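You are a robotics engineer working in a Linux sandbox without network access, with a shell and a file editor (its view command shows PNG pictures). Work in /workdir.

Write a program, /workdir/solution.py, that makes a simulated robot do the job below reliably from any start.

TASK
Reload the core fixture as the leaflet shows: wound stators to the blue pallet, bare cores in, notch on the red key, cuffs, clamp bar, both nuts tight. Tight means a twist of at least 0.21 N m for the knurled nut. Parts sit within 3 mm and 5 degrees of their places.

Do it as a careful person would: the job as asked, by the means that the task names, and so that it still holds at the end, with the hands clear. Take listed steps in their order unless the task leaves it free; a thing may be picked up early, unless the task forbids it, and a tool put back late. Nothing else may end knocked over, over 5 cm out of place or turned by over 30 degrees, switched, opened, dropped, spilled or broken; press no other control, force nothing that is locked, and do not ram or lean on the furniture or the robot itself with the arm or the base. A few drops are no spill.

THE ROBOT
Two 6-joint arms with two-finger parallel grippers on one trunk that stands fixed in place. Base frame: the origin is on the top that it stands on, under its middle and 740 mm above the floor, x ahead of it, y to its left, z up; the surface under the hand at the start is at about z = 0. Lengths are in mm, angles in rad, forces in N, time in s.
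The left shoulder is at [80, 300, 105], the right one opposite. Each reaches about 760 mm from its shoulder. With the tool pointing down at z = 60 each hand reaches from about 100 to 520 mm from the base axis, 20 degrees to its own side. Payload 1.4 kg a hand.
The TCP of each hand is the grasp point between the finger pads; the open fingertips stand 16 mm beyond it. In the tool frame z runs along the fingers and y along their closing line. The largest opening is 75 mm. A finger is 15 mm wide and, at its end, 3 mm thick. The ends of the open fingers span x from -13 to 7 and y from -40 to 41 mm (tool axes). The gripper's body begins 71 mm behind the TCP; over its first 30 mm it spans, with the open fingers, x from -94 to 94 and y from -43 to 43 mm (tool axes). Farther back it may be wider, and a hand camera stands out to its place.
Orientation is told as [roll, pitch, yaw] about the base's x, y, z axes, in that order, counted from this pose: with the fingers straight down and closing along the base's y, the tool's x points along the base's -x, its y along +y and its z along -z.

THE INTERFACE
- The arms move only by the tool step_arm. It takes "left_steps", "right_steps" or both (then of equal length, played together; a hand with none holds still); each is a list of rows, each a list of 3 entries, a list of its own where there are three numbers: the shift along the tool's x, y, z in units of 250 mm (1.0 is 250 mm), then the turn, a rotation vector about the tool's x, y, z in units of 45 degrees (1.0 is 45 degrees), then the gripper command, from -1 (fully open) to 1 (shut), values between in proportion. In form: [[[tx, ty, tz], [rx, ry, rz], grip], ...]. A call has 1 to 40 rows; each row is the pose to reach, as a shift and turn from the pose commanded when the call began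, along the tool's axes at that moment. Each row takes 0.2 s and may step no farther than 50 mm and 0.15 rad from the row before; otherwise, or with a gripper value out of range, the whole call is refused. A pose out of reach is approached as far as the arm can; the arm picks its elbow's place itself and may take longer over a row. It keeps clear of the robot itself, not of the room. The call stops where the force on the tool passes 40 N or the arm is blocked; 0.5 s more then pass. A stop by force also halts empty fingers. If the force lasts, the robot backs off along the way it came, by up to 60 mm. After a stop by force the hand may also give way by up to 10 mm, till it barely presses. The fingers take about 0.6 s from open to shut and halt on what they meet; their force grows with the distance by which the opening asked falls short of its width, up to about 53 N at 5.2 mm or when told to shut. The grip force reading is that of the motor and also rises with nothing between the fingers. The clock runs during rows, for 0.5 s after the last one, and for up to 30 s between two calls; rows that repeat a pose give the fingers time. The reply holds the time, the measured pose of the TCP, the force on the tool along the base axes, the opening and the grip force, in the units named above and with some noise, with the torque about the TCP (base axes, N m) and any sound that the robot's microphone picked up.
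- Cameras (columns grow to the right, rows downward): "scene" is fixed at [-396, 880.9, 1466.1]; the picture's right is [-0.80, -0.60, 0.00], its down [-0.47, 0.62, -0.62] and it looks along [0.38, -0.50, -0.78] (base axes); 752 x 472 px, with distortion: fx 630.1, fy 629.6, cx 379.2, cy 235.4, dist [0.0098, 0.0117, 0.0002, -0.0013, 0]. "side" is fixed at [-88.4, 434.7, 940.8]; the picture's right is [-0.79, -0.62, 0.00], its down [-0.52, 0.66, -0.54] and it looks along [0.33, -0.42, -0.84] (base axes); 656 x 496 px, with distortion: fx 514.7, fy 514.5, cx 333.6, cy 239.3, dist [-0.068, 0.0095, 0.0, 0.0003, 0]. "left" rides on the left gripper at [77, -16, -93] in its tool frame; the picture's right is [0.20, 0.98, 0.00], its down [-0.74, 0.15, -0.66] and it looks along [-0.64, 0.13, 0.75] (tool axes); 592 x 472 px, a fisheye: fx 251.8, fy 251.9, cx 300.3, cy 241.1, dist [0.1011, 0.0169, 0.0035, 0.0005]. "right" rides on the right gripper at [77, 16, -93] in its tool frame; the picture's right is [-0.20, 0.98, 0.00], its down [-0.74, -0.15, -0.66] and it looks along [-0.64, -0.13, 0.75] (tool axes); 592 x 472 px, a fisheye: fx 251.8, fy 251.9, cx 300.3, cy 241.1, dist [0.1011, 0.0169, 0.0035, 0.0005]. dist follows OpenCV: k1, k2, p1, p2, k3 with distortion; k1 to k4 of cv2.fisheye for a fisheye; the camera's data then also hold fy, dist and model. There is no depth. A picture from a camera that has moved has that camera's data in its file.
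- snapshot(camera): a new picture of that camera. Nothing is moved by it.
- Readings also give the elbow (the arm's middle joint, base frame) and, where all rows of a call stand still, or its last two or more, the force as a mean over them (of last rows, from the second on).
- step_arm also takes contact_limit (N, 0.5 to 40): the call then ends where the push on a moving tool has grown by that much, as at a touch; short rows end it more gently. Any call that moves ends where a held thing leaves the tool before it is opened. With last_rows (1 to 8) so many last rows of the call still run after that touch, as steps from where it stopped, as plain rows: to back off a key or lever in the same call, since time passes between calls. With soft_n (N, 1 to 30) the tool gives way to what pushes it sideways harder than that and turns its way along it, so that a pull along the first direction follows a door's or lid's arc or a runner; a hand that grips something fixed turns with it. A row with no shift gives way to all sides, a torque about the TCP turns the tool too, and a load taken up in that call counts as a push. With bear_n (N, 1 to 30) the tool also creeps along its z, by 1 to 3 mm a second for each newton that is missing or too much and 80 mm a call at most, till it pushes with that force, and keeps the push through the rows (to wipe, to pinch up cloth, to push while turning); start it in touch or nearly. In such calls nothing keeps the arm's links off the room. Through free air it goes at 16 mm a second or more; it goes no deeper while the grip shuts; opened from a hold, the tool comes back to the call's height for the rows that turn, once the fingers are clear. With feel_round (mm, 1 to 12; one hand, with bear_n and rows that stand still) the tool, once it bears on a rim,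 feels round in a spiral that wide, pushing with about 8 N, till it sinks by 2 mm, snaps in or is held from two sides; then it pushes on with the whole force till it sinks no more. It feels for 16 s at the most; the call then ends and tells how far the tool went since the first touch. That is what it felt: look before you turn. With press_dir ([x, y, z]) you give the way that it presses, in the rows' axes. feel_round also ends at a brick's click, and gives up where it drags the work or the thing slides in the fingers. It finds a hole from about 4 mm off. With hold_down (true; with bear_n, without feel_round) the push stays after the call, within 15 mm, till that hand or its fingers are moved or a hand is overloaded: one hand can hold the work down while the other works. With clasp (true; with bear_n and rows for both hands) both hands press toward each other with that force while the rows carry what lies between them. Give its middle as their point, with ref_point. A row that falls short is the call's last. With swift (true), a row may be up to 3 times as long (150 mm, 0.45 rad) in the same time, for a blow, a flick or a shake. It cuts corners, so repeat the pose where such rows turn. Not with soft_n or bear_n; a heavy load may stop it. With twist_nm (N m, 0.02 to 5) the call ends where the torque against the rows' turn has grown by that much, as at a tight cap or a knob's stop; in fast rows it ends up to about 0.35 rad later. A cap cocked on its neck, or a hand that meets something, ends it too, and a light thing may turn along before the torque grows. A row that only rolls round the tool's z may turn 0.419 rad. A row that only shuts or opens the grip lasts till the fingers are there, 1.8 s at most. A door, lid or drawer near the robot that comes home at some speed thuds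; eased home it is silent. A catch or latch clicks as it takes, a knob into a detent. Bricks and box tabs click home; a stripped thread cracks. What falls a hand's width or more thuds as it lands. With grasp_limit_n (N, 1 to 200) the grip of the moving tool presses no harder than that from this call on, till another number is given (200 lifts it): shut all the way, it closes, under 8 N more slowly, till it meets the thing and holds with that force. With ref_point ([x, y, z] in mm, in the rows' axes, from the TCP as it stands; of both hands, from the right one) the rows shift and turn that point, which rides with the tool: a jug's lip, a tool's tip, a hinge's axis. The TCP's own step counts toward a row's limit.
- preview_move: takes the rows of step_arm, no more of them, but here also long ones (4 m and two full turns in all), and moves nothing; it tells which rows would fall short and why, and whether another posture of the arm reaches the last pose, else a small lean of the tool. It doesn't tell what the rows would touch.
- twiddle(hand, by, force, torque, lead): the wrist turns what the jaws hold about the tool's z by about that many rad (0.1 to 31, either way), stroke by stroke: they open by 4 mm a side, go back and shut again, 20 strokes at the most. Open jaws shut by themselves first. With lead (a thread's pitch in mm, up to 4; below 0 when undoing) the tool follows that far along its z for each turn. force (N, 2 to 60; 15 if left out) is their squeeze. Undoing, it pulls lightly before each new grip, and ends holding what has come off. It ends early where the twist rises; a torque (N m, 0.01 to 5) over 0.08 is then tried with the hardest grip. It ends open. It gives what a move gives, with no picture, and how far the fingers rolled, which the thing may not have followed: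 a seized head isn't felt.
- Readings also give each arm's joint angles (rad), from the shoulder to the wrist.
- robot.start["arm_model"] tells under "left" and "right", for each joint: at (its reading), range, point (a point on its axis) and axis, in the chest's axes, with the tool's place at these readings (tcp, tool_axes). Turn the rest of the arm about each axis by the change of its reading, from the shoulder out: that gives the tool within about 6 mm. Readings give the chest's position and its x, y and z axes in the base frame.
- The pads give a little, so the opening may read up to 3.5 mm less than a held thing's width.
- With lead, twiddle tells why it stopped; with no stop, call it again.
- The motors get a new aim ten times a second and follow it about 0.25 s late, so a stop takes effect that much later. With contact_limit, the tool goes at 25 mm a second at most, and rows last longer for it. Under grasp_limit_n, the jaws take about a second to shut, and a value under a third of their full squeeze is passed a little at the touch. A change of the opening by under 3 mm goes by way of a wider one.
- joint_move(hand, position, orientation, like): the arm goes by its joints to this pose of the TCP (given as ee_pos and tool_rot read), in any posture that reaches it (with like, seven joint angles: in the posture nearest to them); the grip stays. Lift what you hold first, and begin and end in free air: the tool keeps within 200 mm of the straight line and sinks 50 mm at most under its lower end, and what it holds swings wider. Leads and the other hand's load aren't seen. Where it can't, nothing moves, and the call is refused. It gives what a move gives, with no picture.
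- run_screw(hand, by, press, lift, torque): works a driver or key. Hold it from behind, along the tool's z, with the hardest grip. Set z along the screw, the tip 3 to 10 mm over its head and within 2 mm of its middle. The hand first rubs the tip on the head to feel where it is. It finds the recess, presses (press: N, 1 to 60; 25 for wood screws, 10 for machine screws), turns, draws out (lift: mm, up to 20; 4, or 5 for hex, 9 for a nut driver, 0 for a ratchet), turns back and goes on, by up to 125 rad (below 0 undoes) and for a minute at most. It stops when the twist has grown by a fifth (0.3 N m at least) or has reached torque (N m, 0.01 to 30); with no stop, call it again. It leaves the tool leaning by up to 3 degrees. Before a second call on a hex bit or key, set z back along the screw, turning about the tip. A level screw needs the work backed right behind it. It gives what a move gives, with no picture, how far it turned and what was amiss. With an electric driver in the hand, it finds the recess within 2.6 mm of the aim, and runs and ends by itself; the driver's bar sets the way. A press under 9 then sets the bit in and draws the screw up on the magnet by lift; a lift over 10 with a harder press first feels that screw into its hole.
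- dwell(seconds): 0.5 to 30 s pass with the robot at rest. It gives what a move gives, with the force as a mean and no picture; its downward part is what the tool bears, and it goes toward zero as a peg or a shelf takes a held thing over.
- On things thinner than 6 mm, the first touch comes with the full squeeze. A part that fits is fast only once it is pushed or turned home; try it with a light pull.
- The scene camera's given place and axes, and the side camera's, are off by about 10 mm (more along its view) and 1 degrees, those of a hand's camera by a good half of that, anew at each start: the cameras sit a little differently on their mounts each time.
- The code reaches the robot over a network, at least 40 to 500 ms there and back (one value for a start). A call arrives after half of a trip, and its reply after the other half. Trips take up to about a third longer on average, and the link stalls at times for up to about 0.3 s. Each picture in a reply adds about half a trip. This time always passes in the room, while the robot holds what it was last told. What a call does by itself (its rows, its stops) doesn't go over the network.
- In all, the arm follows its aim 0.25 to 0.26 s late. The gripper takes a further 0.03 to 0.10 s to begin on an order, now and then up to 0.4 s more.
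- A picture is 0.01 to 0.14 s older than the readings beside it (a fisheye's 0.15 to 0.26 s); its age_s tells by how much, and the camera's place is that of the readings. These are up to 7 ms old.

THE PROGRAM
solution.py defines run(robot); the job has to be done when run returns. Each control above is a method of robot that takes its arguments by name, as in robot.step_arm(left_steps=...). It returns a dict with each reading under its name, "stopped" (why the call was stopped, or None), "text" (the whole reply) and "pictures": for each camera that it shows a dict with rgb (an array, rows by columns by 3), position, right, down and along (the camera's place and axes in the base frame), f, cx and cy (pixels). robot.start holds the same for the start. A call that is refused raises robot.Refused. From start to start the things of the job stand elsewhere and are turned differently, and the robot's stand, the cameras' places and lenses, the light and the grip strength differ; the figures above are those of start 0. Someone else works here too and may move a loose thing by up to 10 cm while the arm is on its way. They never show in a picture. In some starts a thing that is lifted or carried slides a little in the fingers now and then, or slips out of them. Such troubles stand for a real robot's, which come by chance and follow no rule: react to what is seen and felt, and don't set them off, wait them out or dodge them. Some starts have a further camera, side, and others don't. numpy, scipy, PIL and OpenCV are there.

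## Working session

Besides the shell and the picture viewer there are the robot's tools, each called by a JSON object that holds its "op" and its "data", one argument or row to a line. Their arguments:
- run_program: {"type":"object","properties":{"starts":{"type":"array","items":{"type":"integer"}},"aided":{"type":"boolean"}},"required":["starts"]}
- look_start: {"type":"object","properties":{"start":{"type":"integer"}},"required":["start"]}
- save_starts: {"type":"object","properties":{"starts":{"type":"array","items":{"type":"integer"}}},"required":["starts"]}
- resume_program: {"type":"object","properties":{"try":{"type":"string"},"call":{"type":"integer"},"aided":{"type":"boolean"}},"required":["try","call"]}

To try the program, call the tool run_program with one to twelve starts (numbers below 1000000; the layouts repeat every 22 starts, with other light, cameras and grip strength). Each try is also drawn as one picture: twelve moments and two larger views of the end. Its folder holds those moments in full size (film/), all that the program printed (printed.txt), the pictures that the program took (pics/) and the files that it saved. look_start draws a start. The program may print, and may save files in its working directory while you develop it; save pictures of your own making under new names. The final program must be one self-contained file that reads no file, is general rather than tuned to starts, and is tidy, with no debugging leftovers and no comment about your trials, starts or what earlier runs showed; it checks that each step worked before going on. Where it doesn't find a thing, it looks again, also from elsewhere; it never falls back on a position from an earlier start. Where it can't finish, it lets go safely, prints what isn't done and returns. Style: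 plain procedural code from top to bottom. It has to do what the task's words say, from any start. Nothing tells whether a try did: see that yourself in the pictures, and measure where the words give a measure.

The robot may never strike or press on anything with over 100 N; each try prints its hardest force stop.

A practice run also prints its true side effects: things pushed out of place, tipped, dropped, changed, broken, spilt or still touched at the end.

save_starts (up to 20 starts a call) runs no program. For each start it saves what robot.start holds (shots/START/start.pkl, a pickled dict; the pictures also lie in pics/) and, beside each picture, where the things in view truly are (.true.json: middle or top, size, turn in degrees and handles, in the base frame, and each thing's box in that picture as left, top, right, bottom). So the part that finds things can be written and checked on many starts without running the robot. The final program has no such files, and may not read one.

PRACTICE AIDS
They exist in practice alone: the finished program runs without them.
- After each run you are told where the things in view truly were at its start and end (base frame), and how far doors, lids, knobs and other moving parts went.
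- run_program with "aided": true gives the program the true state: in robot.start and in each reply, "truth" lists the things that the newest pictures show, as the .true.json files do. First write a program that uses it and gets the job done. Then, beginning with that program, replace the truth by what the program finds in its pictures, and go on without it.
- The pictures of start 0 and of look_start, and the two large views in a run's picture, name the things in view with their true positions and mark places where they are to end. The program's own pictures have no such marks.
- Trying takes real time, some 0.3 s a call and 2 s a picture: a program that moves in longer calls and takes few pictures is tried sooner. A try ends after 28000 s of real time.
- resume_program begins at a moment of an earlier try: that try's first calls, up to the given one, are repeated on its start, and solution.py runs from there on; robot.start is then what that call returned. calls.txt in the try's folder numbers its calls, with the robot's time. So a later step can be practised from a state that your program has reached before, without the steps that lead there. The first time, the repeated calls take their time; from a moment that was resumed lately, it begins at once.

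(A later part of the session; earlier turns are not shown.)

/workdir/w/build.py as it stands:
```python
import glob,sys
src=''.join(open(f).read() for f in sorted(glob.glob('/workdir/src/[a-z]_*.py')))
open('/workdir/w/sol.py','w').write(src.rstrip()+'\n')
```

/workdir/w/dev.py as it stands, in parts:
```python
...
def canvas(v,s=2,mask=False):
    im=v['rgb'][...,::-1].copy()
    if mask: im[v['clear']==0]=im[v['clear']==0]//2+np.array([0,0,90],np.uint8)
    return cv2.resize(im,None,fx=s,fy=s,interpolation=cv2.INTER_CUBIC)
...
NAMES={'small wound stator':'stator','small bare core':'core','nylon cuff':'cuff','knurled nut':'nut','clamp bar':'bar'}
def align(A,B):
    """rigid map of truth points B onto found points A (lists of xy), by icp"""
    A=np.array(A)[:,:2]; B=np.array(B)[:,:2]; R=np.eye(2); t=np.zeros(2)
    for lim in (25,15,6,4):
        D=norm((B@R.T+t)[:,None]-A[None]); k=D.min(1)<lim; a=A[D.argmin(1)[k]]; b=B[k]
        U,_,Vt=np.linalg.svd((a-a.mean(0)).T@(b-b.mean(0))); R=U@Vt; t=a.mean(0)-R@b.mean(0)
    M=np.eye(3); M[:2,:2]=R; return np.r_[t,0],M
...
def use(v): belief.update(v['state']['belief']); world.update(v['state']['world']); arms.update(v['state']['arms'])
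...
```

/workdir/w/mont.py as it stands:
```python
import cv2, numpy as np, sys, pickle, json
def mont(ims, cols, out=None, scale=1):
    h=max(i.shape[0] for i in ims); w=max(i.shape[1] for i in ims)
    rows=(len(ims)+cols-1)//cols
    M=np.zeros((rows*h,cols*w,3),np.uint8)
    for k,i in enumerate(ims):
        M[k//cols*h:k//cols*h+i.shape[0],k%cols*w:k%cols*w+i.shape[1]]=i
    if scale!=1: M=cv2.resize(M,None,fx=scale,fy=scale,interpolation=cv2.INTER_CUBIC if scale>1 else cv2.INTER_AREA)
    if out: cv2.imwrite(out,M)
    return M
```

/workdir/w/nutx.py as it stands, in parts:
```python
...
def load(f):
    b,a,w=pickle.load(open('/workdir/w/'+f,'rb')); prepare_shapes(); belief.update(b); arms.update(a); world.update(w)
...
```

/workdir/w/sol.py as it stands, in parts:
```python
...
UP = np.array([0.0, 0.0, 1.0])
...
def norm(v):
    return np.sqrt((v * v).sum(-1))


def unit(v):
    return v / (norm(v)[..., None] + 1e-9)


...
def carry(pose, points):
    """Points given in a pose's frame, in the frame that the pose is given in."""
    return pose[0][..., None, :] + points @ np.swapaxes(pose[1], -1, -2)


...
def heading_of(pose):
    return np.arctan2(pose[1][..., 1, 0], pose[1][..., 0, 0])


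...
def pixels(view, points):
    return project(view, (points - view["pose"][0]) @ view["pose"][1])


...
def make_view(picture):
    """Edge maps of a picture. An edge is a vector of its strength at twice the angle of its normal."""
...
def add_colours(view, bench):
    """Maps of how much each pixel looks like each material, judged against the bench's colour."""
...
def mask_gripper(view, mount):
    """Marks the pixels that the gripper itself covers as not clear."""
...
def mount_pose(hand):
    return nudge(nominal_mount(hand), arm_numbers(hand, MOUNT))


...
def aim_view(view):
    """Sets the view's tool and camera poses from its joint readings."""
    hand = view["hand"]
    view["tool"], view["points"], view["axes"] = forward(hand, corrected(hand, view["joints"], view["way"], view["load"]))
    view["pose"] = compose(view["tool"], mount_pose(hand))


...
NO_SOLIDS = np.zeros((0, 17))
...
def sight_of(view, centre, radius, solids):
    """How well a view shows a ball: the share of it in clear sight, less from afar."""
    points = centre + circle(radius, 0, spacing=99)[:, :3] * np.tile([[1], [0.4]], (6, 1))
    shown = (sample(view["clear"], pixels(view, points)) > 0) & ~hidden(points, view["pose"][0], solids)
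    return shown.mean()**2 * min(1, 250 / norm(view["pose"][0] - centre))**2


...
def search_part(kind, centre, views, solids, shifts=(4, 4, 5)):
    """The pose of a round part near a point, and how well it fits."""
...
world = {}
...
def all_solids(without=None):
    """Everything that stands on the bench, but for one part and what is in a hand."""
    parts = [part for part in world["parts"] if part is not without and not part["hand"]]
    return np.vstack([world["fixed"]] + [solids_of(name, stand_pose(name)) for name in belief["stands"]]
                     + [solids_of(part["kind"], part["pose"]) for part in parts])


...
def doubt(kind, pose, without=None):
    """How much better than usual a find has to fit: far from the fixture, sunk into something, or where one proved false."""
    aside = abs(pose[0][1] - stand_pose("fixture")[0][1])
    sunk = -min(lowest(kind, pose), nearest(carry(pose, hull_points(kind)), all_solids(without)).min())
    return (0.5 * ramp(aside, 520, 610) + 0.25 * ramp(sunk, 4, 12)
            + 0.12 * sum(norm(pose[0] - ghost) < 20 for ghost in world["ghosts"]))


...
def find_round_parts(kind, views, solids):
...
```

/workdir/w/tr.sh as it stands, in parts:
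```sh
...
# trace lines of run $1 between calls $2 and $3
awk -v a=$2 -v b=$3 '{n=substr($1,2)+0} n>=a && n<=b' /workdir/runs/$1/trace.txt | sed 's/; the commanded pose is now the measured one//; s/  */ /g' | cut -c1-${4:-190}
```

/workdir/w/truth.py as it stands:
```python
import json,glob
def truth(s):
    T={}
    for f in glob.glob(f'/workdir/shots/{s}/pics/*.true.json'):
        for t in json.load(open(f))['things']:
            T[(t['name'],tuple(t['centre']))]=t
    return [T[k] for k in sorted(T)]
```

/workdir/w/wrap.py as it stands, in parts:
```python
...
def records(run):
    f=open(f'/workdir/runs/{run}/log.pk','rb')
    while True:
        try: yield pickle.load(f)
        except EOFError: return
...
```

{"op": "run_program", "data": {
  "starts": [250,251,252,253,254,255,256,257],
  "aided": true
}}

```text
start 250: the program ran to its end; ended at 996 s after 323 calls; force stops 0; side effects: none; picture: runs/021_start250/film.png
truly, at the start (base frame, mm): small wound stator middle [160.0, 197.0, 25.0], turned -109.0 degrees; small bare core middle [435.0, 249.0, 13.0], turned 84.0 degrees; nylon cuff middle [335.0, 227.0, 9.0], turned -83.0 degrees; small wound stator middle [245.0, 162.0, 43.0], turned -90.0 degrees; small bare core middle [291.0, 344.0, 17.0], turned -121.0 degrees; nylon cuff middle [171.0, -13.0, 9.0], turned 110.0 degrees; small wound stator middle [323.0, 163.0, 34.0], turned 51.0 degrees; small bare core middle [189.0, 326.0, 13.0], turned -84.0 degrees; nylon cuff middle [377.0, 45.0, 9.0], turned -107.0 degrees; small wound stator middle [315.0, -44.0, 42.0], turned -28.0 degrees; small bare core middle [145.0, 459.0, 13.0], turned 47.0 degrees; nylon cuff middle [320.0, -44.0, 9.0], turned -79.0 degrees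; clamp bar middle [475.0, 2.0, 16.0], turned -83.0 degrees; knurled nut middle [358.0, 155.0, 12.0], turned -82.0 degrees; knurled nut middle [432.0, -210.0, 9.0], turned -74.0 degrees; grey core tray middle [305.0, 396.0, 7.0], turned -87.0 degrees
truly, at the end (base frame, mm): small wound stator middle [160.0, 197.0, 25.0], turned -109.0 degrees; small bare core middle [435.0, 249.0, 13.0], turned 84.0 degrees; nylon cuff middle [769.0, 705.0, 9.0], turned 145.0 degrees; small wound stator middle [245.0, 162.0, 43.0], turned -90.0 degrees; small bare core middle [245.0, -6.0, 43.0], turned 90.0 degrees; nylon cuff middle [171.0, -13.0, 9.0], turned 110.0 degrees; small wound stator middle [329.0, 180.0, 32.0], turned 55.0 degrees; small bare core middle [189.0, 326.0, 13.0], turned -84.0 degrees; nylon cuff middle [173.0, -79.0, 9.0], turned -155.0 degrees; small wound stator middle [319.0, -194.0, 35.0], turned -135.0 degrees; small bare core middle [402.0, 294.0, 13.0], turned 95.0 degrees; nylon cuff middle [320.0, -44.0, 9.0], turned -79.0 degrees; clamp bar middle [475.0, 2.0, 16.0], turned -83.0 degrees; knurled nut middle [361.0, 160.0, 11.0], turned -79.0 degrees; knurled nut middle [242.0, -356.0, 9.0], turned 100.0 degrees; grey core tray middle [305.0, 406.0, 7.0], turned -83.0 degrees

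start 251: the program ran to its end; ended at 1385 s after 507 calls; force stops 0; side effects: none; picture: runs/021_start251/film.png
truly, at the start (base frame, mm): small wound stator middle [130.0, -4.0, 30.0], turned 105.0 degrees; small bare core middle [89.0, 468.0, 13.0], turned 142.0 degrees; nylon cuff middle [434.0, 374.0, 9.0], turned 140.0 degrees; small wound stator middle [298.0, -13.0, 25.0], turned 153.0 degrees; small bare core middle [454.0, 281.0, 13.0], turned -179.0 degrees; nylon cuff middle [284.0, 136.0, 9.0], turned 110.0 degrees; small wound stator middle [299.0, 292.0, 34.0], turned 135.0 degrees; small bare core middle [21.0, 127.0, 13.0], turned 107.0 degrees; nylon cuff middle [406.0, -266.0, 9.0], turned -43.0 degrees; small wound stator middle [378.0, -151.0, 25.0], turned -115.0 degrees; small bare core middle [180.0, 300.0, 17.0], turned 143.0 degrees; nylon cuff middle [107.0, 82.0, 9.0], turned -117.0 degrees; clamp bar middle [380.0, 70.0, 16.0], turned -90.0 degrees; knurled nut middle [132.0, -61.0, 9.0], turned 139.0 degrees; knurled nut middle [284.0, -90.0, 9.0], turned -44.0 degrees; grey core tray middle [236.0, 350.0, 7.0], turned -90.0 degrees
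truly, at the end (base frame, mm): small wound stator middle [269.0, -245.0, 35.0], turned -69.0 degrees; small bare core middle [89.0, 467.0, 13.0], turned 142.0 degrees; nylon cuff middle [434.0, 374.0, 9.0], turned 140.0 degrees; small wound stator middle [298.0, -13.0, 25.0], turned 153.0 degrees; small bare core middle [195.0, -56.0, 43.0], turned 91.0 degrees; nylon cuff middle [339.0, 496.0, 9.0], turned 14.0 degrees; small wound stator middle [269.0, -166.0, 35.0], turned -116.0 degrees; small bare core middle [21.0, 127.0, 13.0], turned 107.0 degrees; nylon cuff middle [406.0, -266.0, 9.0], turned -43.0 degrees; small wound stator middle [379.0, -151.0, 25.0], turned -115.0 degrees; small bare core middle [294.0, 133.0, 13.0], turned 106.0 degrees; nylon cuff middle [336.0, -356.0, 9.0], turned 164.0 degrees; clamp bar middle [380.0, 70.0, 16.0], turned -90.0 degrees; knurled nut middle [242.0, -407.0, 9.0], turned -124.0 degrees; knurled nut middle [443.0, -409.0, 9.0], turned -54.0 degrees; blue pole middle [257.0, 623.0, 25.0], turned 180.0 degrees

start 252: the program ran to its end; ended at 1067 s after 456 calls; force stops 0; side effects: none; picture: runs/021_start252/film.png
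truly, at the start (base frame, mm): small wound stator middle [310.0, -80.0, 30.0], turned 100.0 degrees; small bare core middle [131.0, 188.0, 13.0], turned 119.0 degrees; nylon cuff middle [342.0, -173.0, 9.0], turned -78.0 degrees; small wound stator middle [147.0, 81.0, 25.0], turned 136.0 degrees; small bare core middle [245.0, 43.0, 17.0], turned -61.0 degrees; nylon cuff middle [465.0, 111.0, 9.0], turned -138.0 degrees; small wound stator middle [336.0, -280.0, 31.0], turned -12.0 degrees; small bare core middle [97.0, -101.0, 13.0], turned -63.0 degrees; nylon cuff middle [354.0, -324.0, 12.0], turned -64.0 degrees; small wound stator middle [379.0, -464.0, 29.0], turned 17.0 degrees; small bare core middle [144.0, -9.0, 13.0], turned -156.0 degrees; nylon cuff middle [164.0, -219.0, 9.0], turned -78.0 degrees; clamp bar middle [446.0, -193.0, 16.0], turned -88.0 degrees; knurled nut middle [424.0, -428.0, 9.0], turned -105.0 degrees; knurled nut middle [315.0, -240.0, 9.0], turned 8.0 degrees; mandrel nut middle [390.0, 345.0, 12.0], turned -90.0 degrees
truly, at the end (base frame, mm): small wound stator middle [287.0, -367.0, 36.0], turned -53.0 degrees; small bare core middle [131.0, 188.0, 13.0], turned 119.0 degrees; nylon cuff middle [472.0, 313.0, 9.0], turned -103.0 degrees; small wound stator middle [147.0, 81.0, 25.0], turned 136.0 degrees; small bare core middle [131.0, 231.0, 28.0], turned -169.0 degrees; nylon cuff middle [107.0, -230.0, 9.0], turned -143.0 degrees; small wound stator middle [223.0, 67.0, 34.0], turned 110.0 degrees; small bare core middle [97.0, -101.0, 13.0], turned -63.0 degrees; nylon cuff middle [377.0, -394.0, 9.0], turned -42.0 degrees; small wound stator middle [443.0, -506.0, 25.0], turned 18.0 degrees; small bare core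 middle [144.0, -9.0, 13.0], turned -156.0 degrees; nylon cuff middle [165.0, -220.0, 9.0], turned -77.0 degrees; clamp bar middle [446.0, -193.0, 16.0], turned -88.0 degrees; knurled nut middle [459.0, 244.0, 9.0], turned -37.0 degrees; knurled nut middle [220.0, 257.0, 9.0], turned -44.0 degrees; red pole middle [239.0, 497.0, 25.0], turned 180.0 degrees

start 253: the program ran to its end; ended at 786 s after 350 calls; force stops 0; side effects: none; picture: runs/021_start253/film.png
truly, at the start (base frame, mm): small wound stator middle [188.0, 514.0, 25.0], turned -3.0 degrees; small bare core middle [354.0, 472.0, 17.0], turned 113.0 degrees; nylon cuff middle [333.0, 232.0, 9.0], turned 34.0 degrees; small wound stator middle [339.0, 164.0, 25.0], turned -135.0 degrees; small bare core middle [433.0, 307.0, 13.0], turned 67.0 degrees; nylon cuff middle [154.0, 285.0, 9.0], turned 72.0 degrees; small wound stator middle [378.0, -10.0, 25.0], turned 10.0 degrees; small bare core middle [136.0, 186.0, 13.0], turned 161.0 degrees; nylon cuff middle [173.0, 90.0, 9.0], turned -144.0 degrees; small wound stator middle [156.0, -27.0, 25.0], turned 112.0 degrees; small bare core middle [256.0, 432.0, 17.0], turned 67.0 degrees; nylon cuff middle [349.0, -57.0, 9.0], turned -143.0 degrees; clamp bar middle [469.0, 72.0, 16.0], turned -93.0 degrees; knurled nut middle [427.0, -249.0, 9.0], turned -20.0 degrees; knurled nut middle [573.0, -110.0, 9.0], turned -111.0 degrees; grey core tray middle [312.0, 449.0, 7.0], turned -91.0 degrees
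truly, at the end (base frame, mm): small wound stator middle [188.0, 514.0, 25.0], turned -3.0 degrees; small bare core middle [432.0, 374.0, 19.0], turned 87.0 degrees; nylon cuff middle [409.0, 226.0, 9.0], turned 36.0 degrees; small wound stator middle [339.0, 164.0, 25.0], turned -135.0 degrees; small bare core middle [434.0, 307.0, 13.0], turned 67.0 degrees; nylon cuff middle [154.0, 285.0, 9.0], turned 72.0 degrees; small wound stator middle [766.0, -412.0, 28.0], turned -59.0 degrees; small bare core middle [136.0, 186.0, 13.0], turned 161.0 degrees; nylon cuff middle [452.0, -371.0, 9.0], turned -25.0 degrees; small wound stator middle [319.0, -194.0, 35.0], turned -126.0 degrees; small bare core middle [245.0, -6.0, 43.0], turned 90.0 degrees; nylon cuff middle [362.0, -48.0, 9.0], turned -158.0 degrees; clamp bar middle [469.0, 72.0, 16.0], turned -93.0 degrees; knurled nut middle [343.0, -349.0, 9.0], turned 84.0 degrees; knurled nut middle [285.0, -304.0, 9.0], turned 120.0 degrees; grey core tray middle [309.0, 451.0, 7.0], turned -85.0 degrees

start 254: the program ran to its end; ended at 1178 s after 394 calls; force stops 0; side effects: none; picture: runs/021_start254/film.png
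truly, at the start (base frame, mm): small wound stator middle [247.0, 123.0, 36.0], turned -16.0 degrees; small bare core middle [130.0, 6.0, 13.0], turned -54.0 degrees; nylon cuff middle [332.0, 56.0, 9.0], turned -90.0 degrees; small wound stator middle [305.0, 1.0, 31.0], turned 98.0 degrees; small bare core middle [322.0, 204.0, 17.0], turned -170.0 degrees; nylon cuff middle [135.0, -141.0, 9.0], turned -109.0 degrees; small wound stator middle [403.0, -304.0, 25.0], turned -161.0 degrees; small bare core middle [474.0, 152.0, 13.0], turned 11.0 degrees; nylon cuff middle [320.0, -85.0, 9.0], turned 105.0 degrees; small wound stator middle [308.0, -172.0, 30.0], turned 94.0 degrees; small bare core middle [58.0, 107.0, 13.0], turned -17.0 degrees; nylon cuff middle [446.0, -367.0, 9.0], turned 147.0 degrees; clamp bar middle [426.0, -73.0, 16.0], turned -98.0 degrees; knurled nut middle [185.0, -212.0, 9.0], turned -165.0 degrees; knurled nut middle [314.0, -243.0, 9.0], turned -89.0 degrees; grey core tray middle [298.0, 198.0, 7.0], turned -88.0 degrees
truly, at the end (base frame, mm): small wound stator middle [319.0, -316.0, 35.0], turned -143.0 degrees; small bare core middle [129.0, 8.0, 13.0], turned -52.0 degrees; nylon cuff middle [353.0, -507.0, 9.0], turned -147.0 degrees; small wound stator middle [319.0, -394.0, 35.0], turned -177.0 degrees; small bare core middle [245.0, -206.0, 43.0], turned 91.0 degrees; nylon cuff middle [135.0, -141.0, 9.0], turned -109.0 degrees; small wound stator middle [403.0, -304.0, 25.0], turned -161.0 degrees; small bare core middle [245.0, -122.0, 43.0], turned -90.0 degrees; nylon cuff middle [320.0, -85.0, 9.0], turned 105.0 degrees; small wound stator middle [308.0, -172.0, 30.0], turned 94.0 degrees; small bare core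 middle [58.0, 107.0, 13.0], turned -17.0 degrees; nylon cuff middle [115.0, 99.0, 9.0], turned 142.0 degrees; clamp bar middle [426.0, -73.0, 16.0], turned -98.0 degrees; knurled nut middle [94.0, -13.0, 14.0], turned 58.0 degrees; knurled nut middle [449.0, -508.0, 9.0], turned 27.0 degrees; blue pole middle [239.0, 473.0, 25.0], turned 180.0 degrees

start 255: the program ran to its end; ended at 1652 s after 566 calls; force stops 0; side effects: none; picture: runs/021_start255/film.png
truly, at the start (base frame, mm): small wound stator middle [148.0, 4.0, 25.0], turned 25.0 degrees; small bare core middle [106.0, 173.0, 13.0], turned -103.0 degrees; nylon cuff middle [356.0, 52.0, 9.0], turned -97.0 degrees; small wound stator middle [314.0, -38.0, 31.0], turned -66.0 degrees; small bare core middle [160.0, 294.0, 13.0], turned 87.0 degrees; nylon cuff middle [361.0, -41.0, 13.0], turned -101.0 degrees; small wound stator middle [397.0, -336.0, 25.0], turned 138.0 degrees; small bare core middle [429.0, 195.0, 17.0], turned 37.0 degrees; nylon cuff middle [351.0, -135.0, 9.0], turned 127.0 degrees; small wound stator middle [311.0, -215.0, 30.0], turned -99.0 degrees; small bare core middle [335.0, 242.0, 17.0], turned -105.0 degrees; nylon cuff middle [115.0, -142.0, 9.0], turned -146.0 degrees; clamp bar middle [452.0, -100.0, 16.0], turned -82.0 degrees; knurled nut middle [481.0, -331.0, 9.0], turned 38.0 degrees; knurled nut middle [443.0, -439.0, 9.0], turned 87.0 degrees; grey core tray middle [375.0, 194.0, 7.0], turned -95.0 degrees
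truly, at the end (base frame, mm):

start 256: the program ran to its end; ended at 1139 s after 451 calls; force stops 0; side effects: fx wound on the floor; picture: runs/021_start256/film.png
truly, at the start (base frame, mm): small wound stator middle [316.0, -145.0, 32.0], turned 75.0 degrees; small bare core middle [441.0, 26.0, 13.0], turned 114.0 degrees; nylon cuff middle [166.0, -183.0, 9.0], turned -82.0 degrees; small wound stator middle [145.0, 18.0, 25.0], turned 80.0 degrees; small bare core middle [339.0, 215.0, 13.0], turned 117.0 degrees; nylon cuff middle [320.0, -185.0, 13.0], turned -92.0 degrees; small wound stator middle [280.0, -370.0, 38.0], turned -147.0 degrees; small bare core middle [105.0, 114.0, 13.0], turned 74.0 degrees; nylon cuff middle [320.0, -68.0, 9.0], turned 49.0 degrees; small wound stator middle [486.0, -493.0, 33.0], turned 164.0 degrees; small bare core middle [244.0, 47.0, 17.0], turned 153.0 degrees; nylon cuff middle [170.0, -259.0, 9.0], turned -89.0 degrees; clamp bar middle [447.0, -209.0, 16.0], turned -92.0 degrees; knurled nut middle [347.0, -351.0, 9.0], turned -56.0 degrees; knurled nut middle [509.0, -461.0, 9.0], turned -112.0 degrees; mandrel nut middle [390.0, 345.0, 12.0], turned -90.0 degrees
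truly, at the end (base frame, mm): small wound stator middle [317.0, -149.0, 32.0], turned 75.0 degrees; small bare core middle [448.0, 16.0, 13.0], turned 108.0 degrees; nylon cuff middle [100.0, -101.0, 9.0], turned -35.0 degrees; small wound stator middle [319.0, -494.0, 35.0], turned 139.0 degrees; small bare core middle [209.0, 297.0, 28.0], turned 55.0 degrees; nylon cuff middle [320.0, -192.0, 13.0], turned -95.0 degrees; small wound stator middle [329.0, -2162.0, -712.0], turned 84.0 degrees; small bare core middle [105.0, 114.0, 13.0], turned 74.0 degrees; nylon cuff middle [469.0, 169.0, 9.0], turned -175.0 degrees; small wound stator middle [319.0, -416.0, 35.0], turned -19.0 degrees; small bare core middle [382.0, -76.0, 28.0], turned -74.0 degrees; nylon cuff middle [170.0, -259.0, 9.0], turned -89.0 degrees; clamp bar middle [447.0, -209.0, 16.0], turned -92.0 degrees; knurled nut middle [476.0, 340.0, 9.0], turned -124.0 degrees; knurled nut middle [509.0, -461.0, 9.0], turned -112.0 degrees; red pole middle [239.0, 497.0, 25.0], turned -180.0 degrees

start 257: the program ran to its end; ended at 1019 s after 360 calls; force stops 0; side effects: none; picture: runs/021_start257/film.png
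truly, at the start (base frame, mm): small wound stator middle [340.0, 81.0, 25.0], turned 2.0 degrees; small bare core middle [325.0, 289.0, 17.0], turned -67.0 degrees; nylon cuff middle [334.0, 190.0, 9.0], turned -96.0 degrees; small wound stator middle [382.0, -260.0, 33.0], turned 95.0 degrees; small bare core middle [331.0, 519.0, 13.0], turned -10.0 degrees; nylon cuff middle [359.0, 144.0, 9.0], turned 174.0 degrees; small wound stator middle [128.0, 159.0, 28.0], turned -149.0 degrees; small bare core middle [230.0, 390.0, 17.0], turned 171.0 degrees; nylon cuff middle [144.0, 82.0, 9.0], turned 155.0 degrees; small wound stator middle [320.0, -77.0, 31.0], turned 83.0 degrees; small bare core middle [492.0, 306.0, 13.0], turned -85.0 degrees; nylon cuff middle [361.0, -91.0, 13.0], turned -137.0 degrees; clamp bar middle [430.0, 70.0, 16.0], turned -90.0 degrees; knurled nut middle [485.0, 143.0, 9.0], turned 75.0 degrees; knurled nut middle [408.0, -235.0, 11.0], turned 175.0 degrees; grey core tray middle [283.0, 335.0, 7.0], turned -92.0 degrees
truly, at the end (base frame, mm): small wound stator middle [341.0, 81.0, 25.0], turned 2.0 degrees; small bare core middle [245.0, 28.0, 43.0], turned 90.0 degrees; nylon cuff middle [207.0, 490.0, 9.0], turned 58.0 degrees; small wound stator middle [319.0, -166.0, 35.0], turned 171.0 degrees; small bare core middle [245.0, -56.0, 43.0], turned 90.0 degrees; nylon cuff middle [359.0, 144.0, 9.0], turned 174.0 degrees; small wound stator middle [128.0, 159.0, 28.0], turned -149.0 degrees; small bare core middle [230.0, 390.0, 17.0], turned 171.0 degrees; nylon cuff middle [-68.0, -194.0, 9.0], turned -117.0 degrees; small wound stator middle [319.0, -245.0, 35.0], turned -63.0 degrees; small bare core middle [492.0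, 306.0, 13.0], turned -85.0 degrees; nylon cuff middle [366.0, -93.0, 9.0], turned -139.0 degrees; clamp bar middle [430.0, 70.0, 16.0], turned -90.0 degrees; knurled nut middle [134.0, 489.0, 9.0], turned -95.0 degrees; knurled nut middle [304.0, 59.0, 17.0], turned -144.0 degrees; blue pole middle [239.0, 623.0, 25.0], turned 180.0 degrees
```

```bash
cd /workdir/w; cat > dx.sh <<'E'
#!/bin/bash
grep -E "=====|TOSS|LOST|RECOV|GAVE|discover|find |SEATED|FAILED|STOPPED|Error|SEARCH_B|seat None" /workdir/runs/$1/trace.txt | sed 's/; the commanded pose is now the measured one//; s/  */ /g; s/ d \[[^]]*\] r \[[^]]*\]//; s/ loc\[[^]]*\]//; s/find True/f/' | cut -c1-${2:-130}
E
chmod +x dx.sh; for s in 250 251 252 253 254 255 256 257; do echo "$s: $(grep -E '=====|LOST|RECOV|GAVE|Error' ../runs/021_start$s/trace.txt | sed 's/\[[0-9]*\] //; s/===== \([a-z]*\) [0-9.]* /| \1/; s/RECOVERED [a-z]* /ok/' | tr '\n' ' ')"; done; ./dx.sh 021_start250 | awk '/TOSS/{p=1} /=====/{p=0} p'
```

```text
250: | nut0 ok2 | cuff0 ok4 | core0 ok1 | stator0 | nut1 | cuff1 LOST | core1 GAVE UP core | stator1 ok1 
251: | nut0 GAVE UP nut | cuff0 ok3 | core0 ok1 | stator0 ok1 | nut1 ok2 | cuff1 ok1 | core1 GAVE UP core | stator1 ok3 
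252: | nut0 ok1 | cuff0 ok1 | core0 GAVE UP core | stator0 | nut1 ok2 | cuff1 GAVE UP cuff | core1 GAVE UP core | stator1 
253: | nut0 ok1 | cuff0 ok1 | core0 ok1 | stator0 ok1 | nut1 ok1 | cuff1 | core1 GAVE UP core | stator1 GAVE UP stator 
254: | nut0 ok1 | cuff0 ok3 | core0 ok3 | stator0 ok3 | nut1 GAVE UP nut | cuff1 ok2 | core1 ok1 | stator1 ok2 
255: | nut0 ok1 | cuff0 ok2 | core0 ok1 | stator0 LOST | nut1 GAVE UP nut | cuff1 GAVE UP cuff | core1 GAVE UP core | stator1 
256: | nut0 ok1 | cuff0 ok1 | core0 GAVE UP core | stator0 ok2 | nut1 | cuff1 ok3 | core1 GAVE UP core | stator1 ok3 
257: | nut0 ok1 | cuff0 ok3 | core0 ok1 | stator0 ok1 | nut1 GAVE UP nut | cuff1 LOST | core1 ok1 | stator1 ok1 
[50] TOSS nut [ 268.8 -347.3 124.4] tilt 124
[55] discover nut ['[ 256.6 -352.1 9.2] t0 y95 s0.70']
[55] plan nut [ 256.6 -352.1 9.2] t0 y95 right c14 seat None th0.0 [ 330. -350. 9.] t0 y-90
[57] find False s0.01 t0 c0 T[ 189 -343 9] y145 t180
[57] discover nut ['[ 186.1 -341.7 8.8] t180 y32 s0.49']
[59] f s0.71 t179 c1.5 T[ 189 -343 9] y145 t180
[61] f s0.64 t0 c3 T[ 189 -343 9] y145 t180
[61] plan nut [ 185.9 -341.6 9.2] t0 y32 right c14 seat None th0.0 [ 380. -340. 9.] t0 y-0
[63] f s0.71 t180 c1.5 T[ 189 -343 9] y145 t180
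[65] f s0.71 t179 c3 T[ 189 -343 9] y145 t180
[65] plan nut [ 185.6 -341.7 9. ] t179 y32 right c47 seat None th2.6 [ 310. -350. 15.5] t103 y63
[67] f s0.54 t0 c3 T[ 189 -343 9] y145 t180
[67] plan nut [ 185.8 -342.4 9.1] t0 y32 right c10 seat None th0.4 [ 280. -410. 9.] t0 y80
[69] f s0.70 t0 c6 T[ 189 -343 9] y145 t180
[69] plan nut [ 185.8 -341.6 9.2] t0 y32 right c10 seat None th0.3 [ 240. -350. 9.] t0 y-0
[71] f s0.68 t0 c9 T[ 189 -343 9] y145 t180
[71] plan nut [ 185. -341. 9.2] t0 y32 right c10 seat None th0.3 [ 240. -350. 9.] t0 y-0
[83] f s0.62 t0 c3 T[ 242 -356 9] y100 t180
[83] RECOVERED nut 2
[93] TOSS cuff [ 107.8 -118.1 128.1] tilt 115
[98] discover cuff ['[164.7 -78.9 8.1] t0 y100 s0.70', '[209. 191.8 69.8] t26 y94 s0.32']
[98] plan cuff [209. 191.8 69.8] t26 y94 left c15 seat None th0.2 [460. 490. 8.5] t0 y-0
[100] find False s0.08 t26 c0 T[335 227 9] y-83 t0
[100] discover cuff ['[191.6 75. 62. ] t8 y-127 s0.50']
[100] plan cuff [191.6 75. 62. ] t8 y-127 right c14 seat None th0.0 [ 430. -340. 8.5] t0 y10
[103] find False s0.04 t8 c0 T[171 -13 9] y110 t0
[103] discover cuff []
[106] discover cuff []
[108] discover cuff []
[110] discover cuff []
[110] plan cuff [164.7 -78.9 8.1] t0 y100 left c20 seat None th0.0 [ 110. -120. 8.5] t0 y170
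[112] f s0.61 t180 c1.5 T[173 -79 9] y-155 t180
[114] f s0.73 t178 c3 T[173 -79 9] y-155 t180
[114] plan cuff [165.6 -78.2 8.8] t178 y100 right c56 seat None th2.5 [ 390. -280. 25.8] t92 y-30
[117] f s0.75 t0 c3 T[173 -79 9] y-155 t180
[117] plan cuff [165.8 -78.1 6.7] t0 y100 left c20 seat None th0.0 [ 110. -120. 8.5] t0 y170
[120] f s0.63 t180 c1.5 T[173 -79 9] y-155 t180
[122] f s0.73 t178 c3 T[173 -79 9] y-155 t180
[122] plan cuff [165.7 -78.1 8.7] t178 y100 right c55 seat None th2.5 [ 390. -280. 25.8] t92 y-30
[125] f s0.73 t0 c3 T[173 -79 9] y-155 t180
[125] plan cuff [165.7 -78. 6.8] t0 y100 left c20 seat None th0.1 [ 110. -120. 8.5] t0 y170
[128] f s0.61 t180 c1.5 T[173 -79 9] y-155 t180
[130] f s0.71 t178 c3 T[173 -79 9] y-155 t180
[130] plan cuff [165.7 -78.1 8.7] t178 y100 right c55 seat None th2.5 [ 390. -280. 25.8] t92 y-30
[133] f s0.74 t178 c4.5 T[173 -79 9] y-155 t180
[133] plan cuff [165.8 -78. 8.3] t178 y100 right c58 seat None th2.6 [ 390. -280. 26.5] t97 y-31
[135] f s0.75 t178 c6 T[173 -79 9] y-155 t180
[135] plan cuff [165.9 -78.1 8.3] t178 y100 right c51 seat None th2.5 [ 390. -280. 25.8] t92 y-30
[137] f s0.75 t178 c7.5 T[173 -79 9] y-155 t180
[137] plan cuff [165.9 -77.9 8.4] t178 y100 right c54 seat None th2.6 [ 390. -280. 26.5] t97 y-31
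[139] f s0.76 t178 c9 T[173 -79 9] y-155 t180
[139] plan cuff [165.9 -78.2 8.4] t178 y100 right c50 seat None th2.5 [ 390. -280. 25.8] t92 y-30
[141] f s0.75 t0 c3 T[173 -79 9] y-155 t180
[141] plan cuff [165.8 -78.1 6.8] t0 y100 left c20 seat None th0.0 [ 110. -120. 8.5] t0 y170
[144] f s0.64 t180 c1.5 T[173 -79 9] y-155 t180
[146] f s0.73 t178 c3 T[173 -79 9] y-155 t180
[146] plan cuff [165.7 -78.3 8.6] t178 y100 right c55 seat None th2.5 [ 390. -280. 25.8] t92 y-30
[149] f s0.75 t0 c3 T[173 -79 9] y-155 t180
[149] RECOVERED cuff 4
[160] TOSS core [ 457. -335.3 181.7] tilt 152
[167] discover core ['[ 439.9 -294.4 11. ] t3 y-121 s0.79']
[169] f s0.46 t0 c3 T[ 443 -300 13] y-32 t180
[181] SEATED core s0.64 [-0.1 0.7 -0.8] [ 0.3 -0.2 -0.5] T[245 -6 43] y90 t180
[181] RECOVERED core 1
[212] TOSS cuff [246.2 207.1 112.5] tilt 52
[217] discover cuff []
[219] discover cuff []
[221] discover cuff []
[221] SEARCH_BENCH
[223] discover cuff []
[226] discover cuff []
[228] discover cuff ['[243.7 273. 26.3] t41 y82 s0.31']
[228] plan cuff [243.7 273. 26.3] t41 y82 left c19 seat None th0.4 [460. 490. 8.5] t0 y0
[231] find False s0.16 t41 c0 T[171 -13 9] y110 t0
[231] discover cuff []
[233] discover cuff []
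[235] discover cuff []
[237] discover cuff []
[237] SEARCH_BENCH
[239] discover cuff []
[242] discover cuff []
[244] discover cuff []
[246] discover cuff []
[249] discover cuff []
[251] discover cuff []
[253] discover cuff ['[237.7 220.2 18.1] t46 y-75 s0.51']
[253] plan cuff [237.7 220.2 18.1] t46 y-75 right c26 seat None th0.3 [ 390. -330. 8.5] t0 y90
[257] find False s0.11 t46 c0 T[171 -13 9] y110 t0
[257] discover cuff []
[261] discover cuff []
[263] discover cuff []
[265] discover cuff []
[265] LOST
[274] TOSS core [259.1 272.6 104.7] tilt 23
[279] discover core ['[248.2 161.2 23. ] t12 y5 s0.49']
[281] find False s0.18 t12 c0 T[245 -6 43] y90 t180
[281] discover core ['[163.5 239. 30. ] t68 y-64 s0.56']
[283] find False s0.24 t68 c0 T[189 326 13] y-84 t0
[287] find False s0.07 t68 c0 T[189 326 13] y-84 t0
[291] f s0.49 t55 c0 T[189 326 13] y-84 t0
[291] plan core [155. 238.9 28.9] t55 y-54 left c80 seat None th0.7 [460. 490. 15.2] t6 y30
[291] plan core [155. 238.9 28.9] t55 y-54 left c80 seat None th0.7 [460. 490. 15.2] t6 y30
[291] plan core [155. 238.9 28.9] t55 y-54 left c80 seat None th0.7 [460. 490. 15.2] t6 y30
[291] plan core [155. 238.9 28.9] t55 y-54 left c80 seat None th0.7 [460. 490. 15.2] t6 y30
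[291] plan core [155. 238.9 28.9] t55 y-54 left c80 seat None th0.7 [460. 490. 15.2] t6 y30
[291] GAVE UP core
[300] TOSS stator [254.3 -40.3 137.6] tilt 48
[305] discover stator ['[272. -69.1 37.3] t59 y-150 s0.57']
[308] f s0.67 t59 c3 T[279 -72 40] y-122 t59
[310] f s0.61 t59 c6 T[279 -72 40] y-122 t59
[322] SEATED stator s0.65 [ 0.2 -0.1 0.4] [ 0.1 -1.7 0. ] T[ 319 -194 35] y-135 t0
[322] RECOVERED stator 1
```

```bash
cd /workdir/w; cat > t62.py <<'E'
# cache all looks with aligned truth
from dev import *
out=[]
for run in sys.argv[2:]:
    pics={}; tr={}; T0={}; M=None
    for r in records(run):
        if r[0]=='call' and r[2]=='snapshot':
            pics={r[1]:list(r[4]['pictures'].values())[0]}; tr={r[1]:r[4]['truth'] or []}
            if M is None:
                for t in tr[r[1]]: T0[(t['name'],tuple(np.round(np.array(t['centre'])/6)))]=t
        if r[0]=='map': M=align([p['pose'][0] for p in r[3]['world']['parts']],[t['centre'] for t in T0.values() if t['name'] in NAMES]); room=r[3]['world']['room'].astype(np.float16)
        if r[0]=='look' and r[1] in pics:
            T=[dict(kind=NAMES[t['name']],c=carry(M,np.array([t['centre']],float))[0],tilt=t['tilt'],yaw=t['yaw']+np.degrees(heading_of(M))) for t in tr[r[1]] if t['name'] in NAMES]
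            out.append(dict(run=run,n=r[1],pic=pics[r[1]],meta=r[3],state=r[4],truth=T,room=room,fits=[]))
        if r[0]=='fit' and out and out[-1]['n']==r[1]: out[-1]['fits'].append(r[2:])
pickle.dump(out,open(sys.argv[1],'wb')); print(len(out))
E
cat >> dev.py <<'E'
def lookview(c):
    v=make_view(c['pic']); v.update(c['meta'],state=c['state'],fits=c['fits'],n=c['n']); use(v); world['room']=c['room'].astype(np.float32); aim_view(v); mask_gripper(v,mount_pose(v['hand'])); add_colours(v,world[v['hand']]); return v
def crop(v,at,half=60,s=3,text='',gain=1.3):
    im=canvas(v,s); x,y=np.clip(pixels(v,at),half,[592-half,472-half]).astype(int); im=im[(y-half)*s:(y+half)*s,(x-half)*s:(x+half)*s].copy()
    im=(255*(im/255.)**(1/gain)).astype(np.uint8); cv2.putText(im,text,(4,16),0,.55,(0,255,255),1); return im
E
python t62.py looks.pkl 021_start25{0,1,2,3,4,5,6,7}; cat > t63.py <<'E'
from dev import *
C=pickle.load(open('looks.pkl','rb')); kind=sys.argv[1]; lo,hi=map(int,sys.argv[2:4]); half=int(sys.argv[4]); N=int(sys.argv[5]); I=[]
for c in C:
    if any(a['part'] for a in c['state']['arms'].values()): continue
    for t in c['truth']:
        if t['kind']==kind and lo<=t['tilt']<=hi and norm(c['meta']['pose'][0]-t['c'])<215 and unit(t['c']-c['meta']['pose'][0])@c['meta']['pose'][1][:,2]>.85: I.append((c,t))
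print(len(I)); I=[I[k] for k in np.linspace(0,len(I)-1,min(N,len(I))).astype(int)]
mont([crop(lookview(c),t['c'],half,int(130/half),'%s %d t%d'%(c['run'][-3:],c['n'],t['tilt'])) for c,t in I],6,sys.argv[6])
E
python t63.py core 170 180 60 6 a.png;  python t63.py nut 170 180 32 18 b.png; python t63.py cuff 170 180 60 18 c.png
```

```text
866
34
116
39
```

View /workdir/w/a.png

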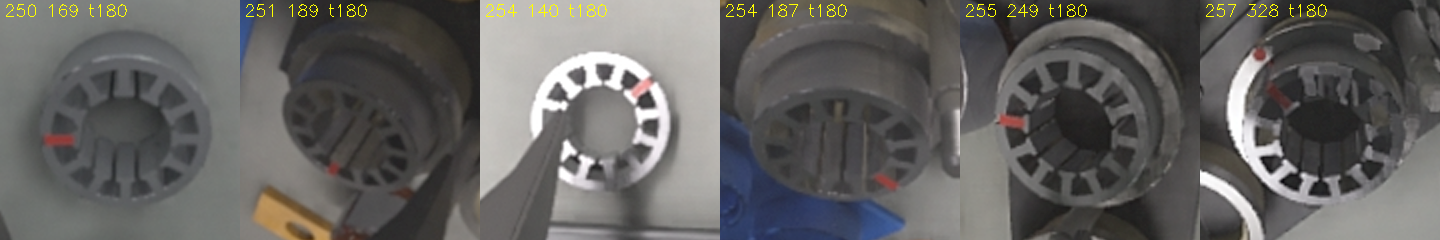

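View /workdir/w/b.png

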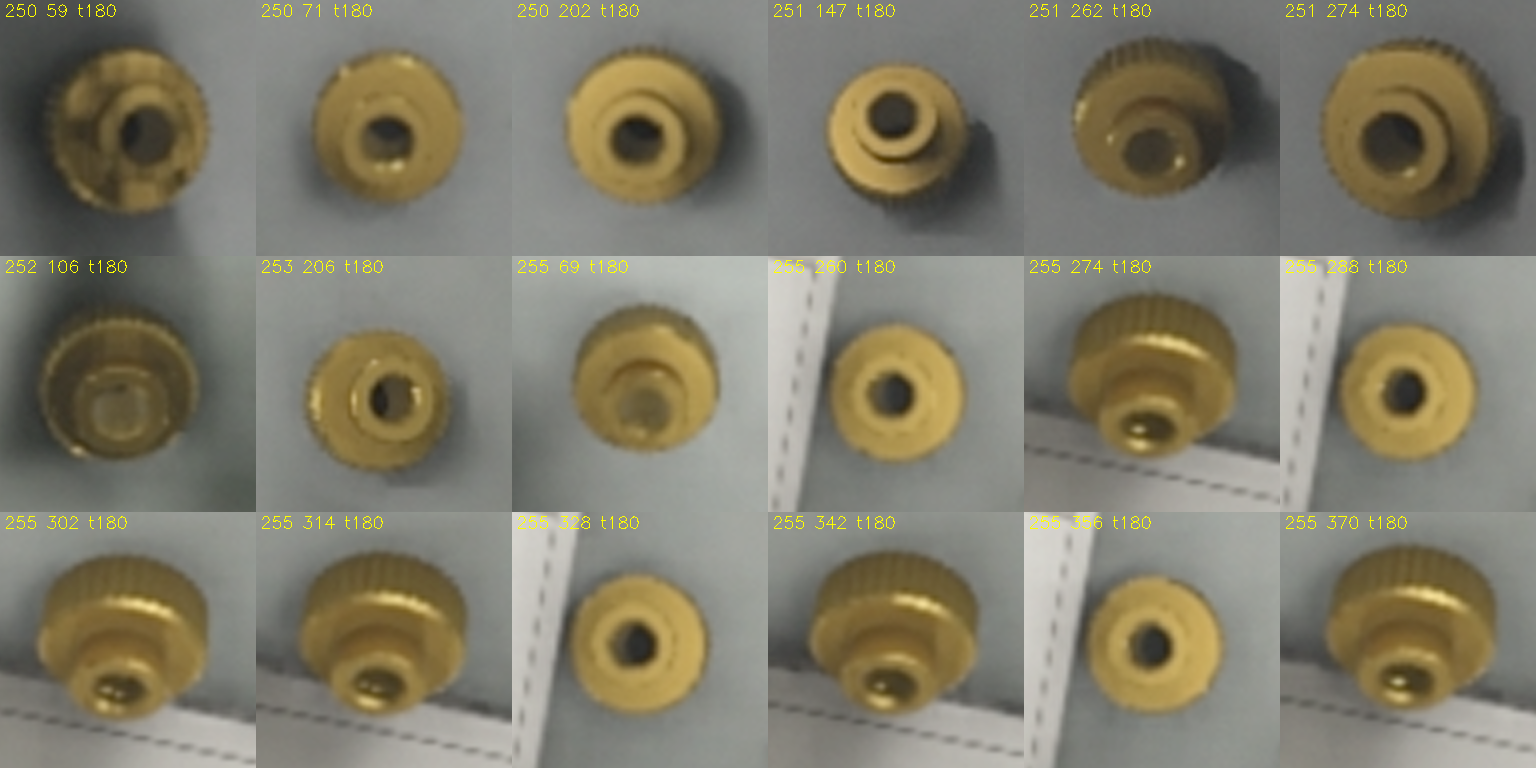

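View /workdir/w/c.png

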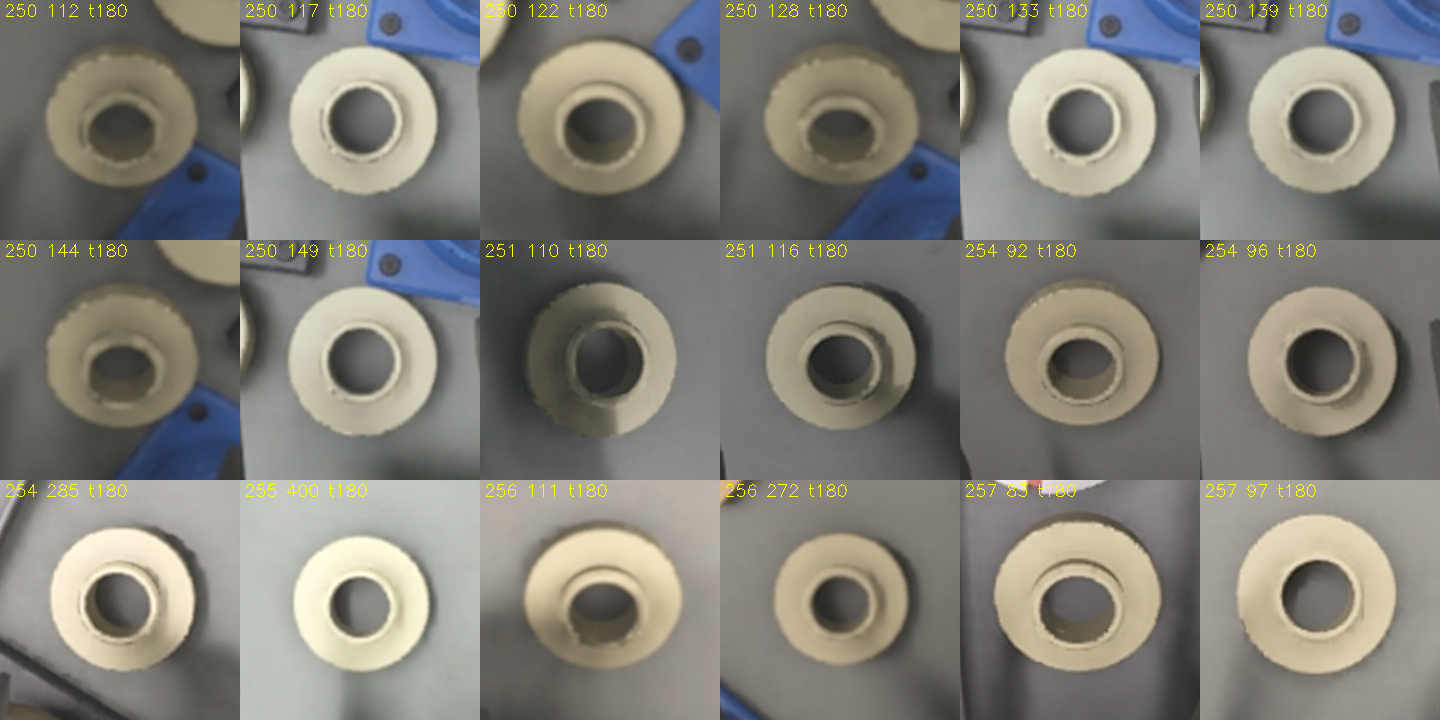

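```bash
cd /workdir/w; seg(){ ./dx.sh 021_start$1 118 | awk -v k="$2" -v o="$3" '/=====/{p=0; m=($3==k && $5==o)} /TOSS/{p=m} p' | uniq | head -${4:-14}; echo; }; for s in 251 252 253 255 256; do echo "## $s"; seg $s core 1 11; done; seg 252 core 0 8; seg 256 core 0 8
```

```text
## 251
[327] TOSS core [219.8 137.8 114.1] tilt 48
[332] discover core ['[204. 187.3 40.2] t13 y-4 s0.52']
[334] f s0.41 t18 c3 T[294 133 13] y106 t180
[336] f s0.47 t26 c6 T[294 133 13] y106 t180
[338] f s0.46 t27 c9 T[294 133 13] y106 t180
[345] f s0.41 t29 c3 T[294 133 13] y106 t180
[345] PICK FAILED
[347] f s0.49 t8 c3 T[294 133 13] y106 t180
[351] f s0.45 t8 c6 T[294 133 13] y106 t180
[353] f s0.47 t6 c9 T[294 133 13] y106 t180
[363] f s0.52 t6 c3 T[294 133 13] y106 t180

## 252
[348] TOSS core [ 275.5 -262.4 102.2] tilt 36
[355] discover core []
[357] discover core []
[359] discover core ['[ 362.9 -298.1 27.9] t90 y119 s0.48']
[361] f s0.44 t90 c3 T[ 97 -101 13] y-63 t0
[361] plan core [ 362.3 -298.8 27.9] t90 y-62 right c39 seat None th1.1 [300. 120. 22.3] t23 y152
[363] f s0.48 t89 c6 T[ 97 -101 13] y-63 t0
[363] plan core [ 361.9 -298.9 27.8] t89 y-61 right c34 seat None th1.0 [300. 120. 20.1] t17 y-169
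[365] f s0.49 t89 c9 T[ 97 -101 13] y-63 t0
[365] plan core [ 361.8 -299.1 27.6] t89 y-62 right c33 seat None th1.0 [300. 120. 20.2] t17 y171
[370] STOPPED step_arm stopped in row 9 (right hand): the held thing left the tool

## 253
[226] TOSS core [254.5 275.1 106.4] tilt 31
[231] discover core ['[241.3 184.6 60.5] t20 y-8 s0.45']
[233] f s0.34 t23 c3 T[136 186 13] y161 t0
[235] f s0.41 t28 c6 T[136 186 13] y161 t0
[241] f s0.34 t20 c3 T[136 186 13] y161 t0
[241] PICK FAILED
[243] f s0.37 t24 c6 T[136 186 13] y161 t0
[245] f s0.32 t23 c9 T[136 186 13] y161 t0
[247] f s0.43 t25 c12 T[136 186 13] y161 t0
[249] f s0.33 t22 c15 T[136 186 13] y161 t0
[255] f s0.41 t24 c3 T[136 186 13] y161 t0

## 255
[415] TOSS core [248.2 85.1 119.8] tilt 6
[420] discover core ['[355.6 116.7 28.5] t90 y84 s0.36']
[423] f s0.45 t129 c0 
[426] find False s0.10 t129 c0 
[429] f s0.45 t124 c0 
[432] find False s0.10 t124 c0 
[432] plan core [336.3 121.3 50.1] t124 y174 left c29 seat None th2.0 [370. 360. 28.4] t86 y-1
[434] find False s0.11 t124 c3 
[434] discover core ['[251.5 -2.1 63. ] t53 y-31 s0.46']
[436] find False s0.19 t53 c0 
[436] discover core ['[161.5 19.7 57.8] t17 y149 s0.50']

## 256
[310] TOSS core [263.5 -91.3 102.7] tilt 54
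[315] discover core ['[ 256.7 -298.6 12.9] t0 y-27 s0.46']
[318] f s0.30 t34 c3 T[382 -76 28] y-74 t90
[320] f s0.38 t19 c6 T[382 -76 28] y-74 t90
[322] f s0.39 t24 c9 T[382 -76 28] y-74 t90
[328] f s0.39 t23 c3 T[382 -76 28] y-74 t90
[328] PICK FAILED
[330] f s0.38 t22 c6 T[382 -76 28] y-74 t90
[332] f s0.47 t9 c9 T[382 -76 28] y-74 t90
[334] f s0.36 t6 c12 T[382 -76 28] y-74 t90
[336] f s0.49 t6 c15 T[382 -76 28] y-74 t90

[115] TOSS core [278.4 258.8 154.5] tilt 123
[121] discover core []
[123] discover core []
[125] discover core ['[134.4 78.1 13.1] t0 y152 s0.42']
[129] f s0.50 t21 c3 T[144 -9 13] y-156 t0
[131] find False s0.24 t21 c3 T[144 -9 13] y-156 t0
[131] discover core ['[ 54.5 -171.9 25.7] t22 y-136 s0.33']
[133] find False s0.05 t22 c0 T[ 97 -101 13] y-63 t0

[126] TOSS core [267.9 279.4 141.1] tilt 123
[131] discover core []
[133] discover core []
[135] discover core ['[136.5 16.3 23.4] t3 y177 s0.66']
[138] find False s0.10 t3 c0 T[105 114 13] y74 t0
[138] discover core ['[230. -50.5 30.2] t19 y7 s0.39']
[140] f s0.43 t54 c3 T[248 47 17] y151 t0
[142] f s0.31 t56 c3 T[248 47 17] y151 t0
```

```bash
cd /workdir/w; cat >> dev.py <<'E'
def clean_world(c,v,target=None):
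    """drop ghosts and the target from the logged world"""
    keep=[]
    for p in world['parts']:
        near=[t for t in c['truth'] if t['kind']==p['kind'] and norm(t['c']-p['pose'][0]-16*UP*(p['kind']=='bar'))<14]
        shown=sight_of(v,p['pose'][0],10,NO_SOLIDS)>.2
        if (near or not shown) and not any(t is target for t in near): keep.append(dict(p))
    world['parts']=keep; world['ghosts']=[]
def empty_looks(C): return [c for c in C if not any(a['part'] for a in c['state']['arms'].values())]
E
cat > t64.py <<'E'
# candidates for a kind in single views, with the truth
from dev import *
C=empty_looks(pickle.load(open('looks.pkl','rb'))); kind=sys.argv[1]; out=[]; sl=eval(sys.argv[2])
for i,c in list(enumerate(C))[sl]:
    v=lookview(c); clean_world(c,v); world['parts']=[p for p in world['parts'] if p['kind']!=kind]; so=all_solids()
    T=[t for t in c['truth'] if t['kind']==kind]
    F=[f for fits in find_round_parts(kind,[v],so) for f in fits if f[0]]
    for t in T:
        if sight_of(v,t['c'],20,so)>.3 and (t['tilt']%180>10 or t['c'][2]>20): F.append(search_part(kind,t['c'],[v],so))
    for pose,s in F:
        if not pose: continue
        t=min(T,key=lambda t:norm(t['c']-pose[0]),default=None); d=norm(t['c']-pose[0]) if t else 999
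        out.append(dict(i=i,pose=pose,s=s,d=d,t=t,doubt=doubt(kind,pose)))
pickle.dump(out,open(sys.argv[3],'wb')); print(len(out))
E
export OPENBLAS_NUM_THREADS=1; time (python t64.py core "slice(0,None,10)" k1.pkl & python t64.py core "slice(5,None,10)" k2.pkl; wait)
```

```text
1024
1068
real	3m12.986s
user	6m10.561s
sys	0m2.594s
```

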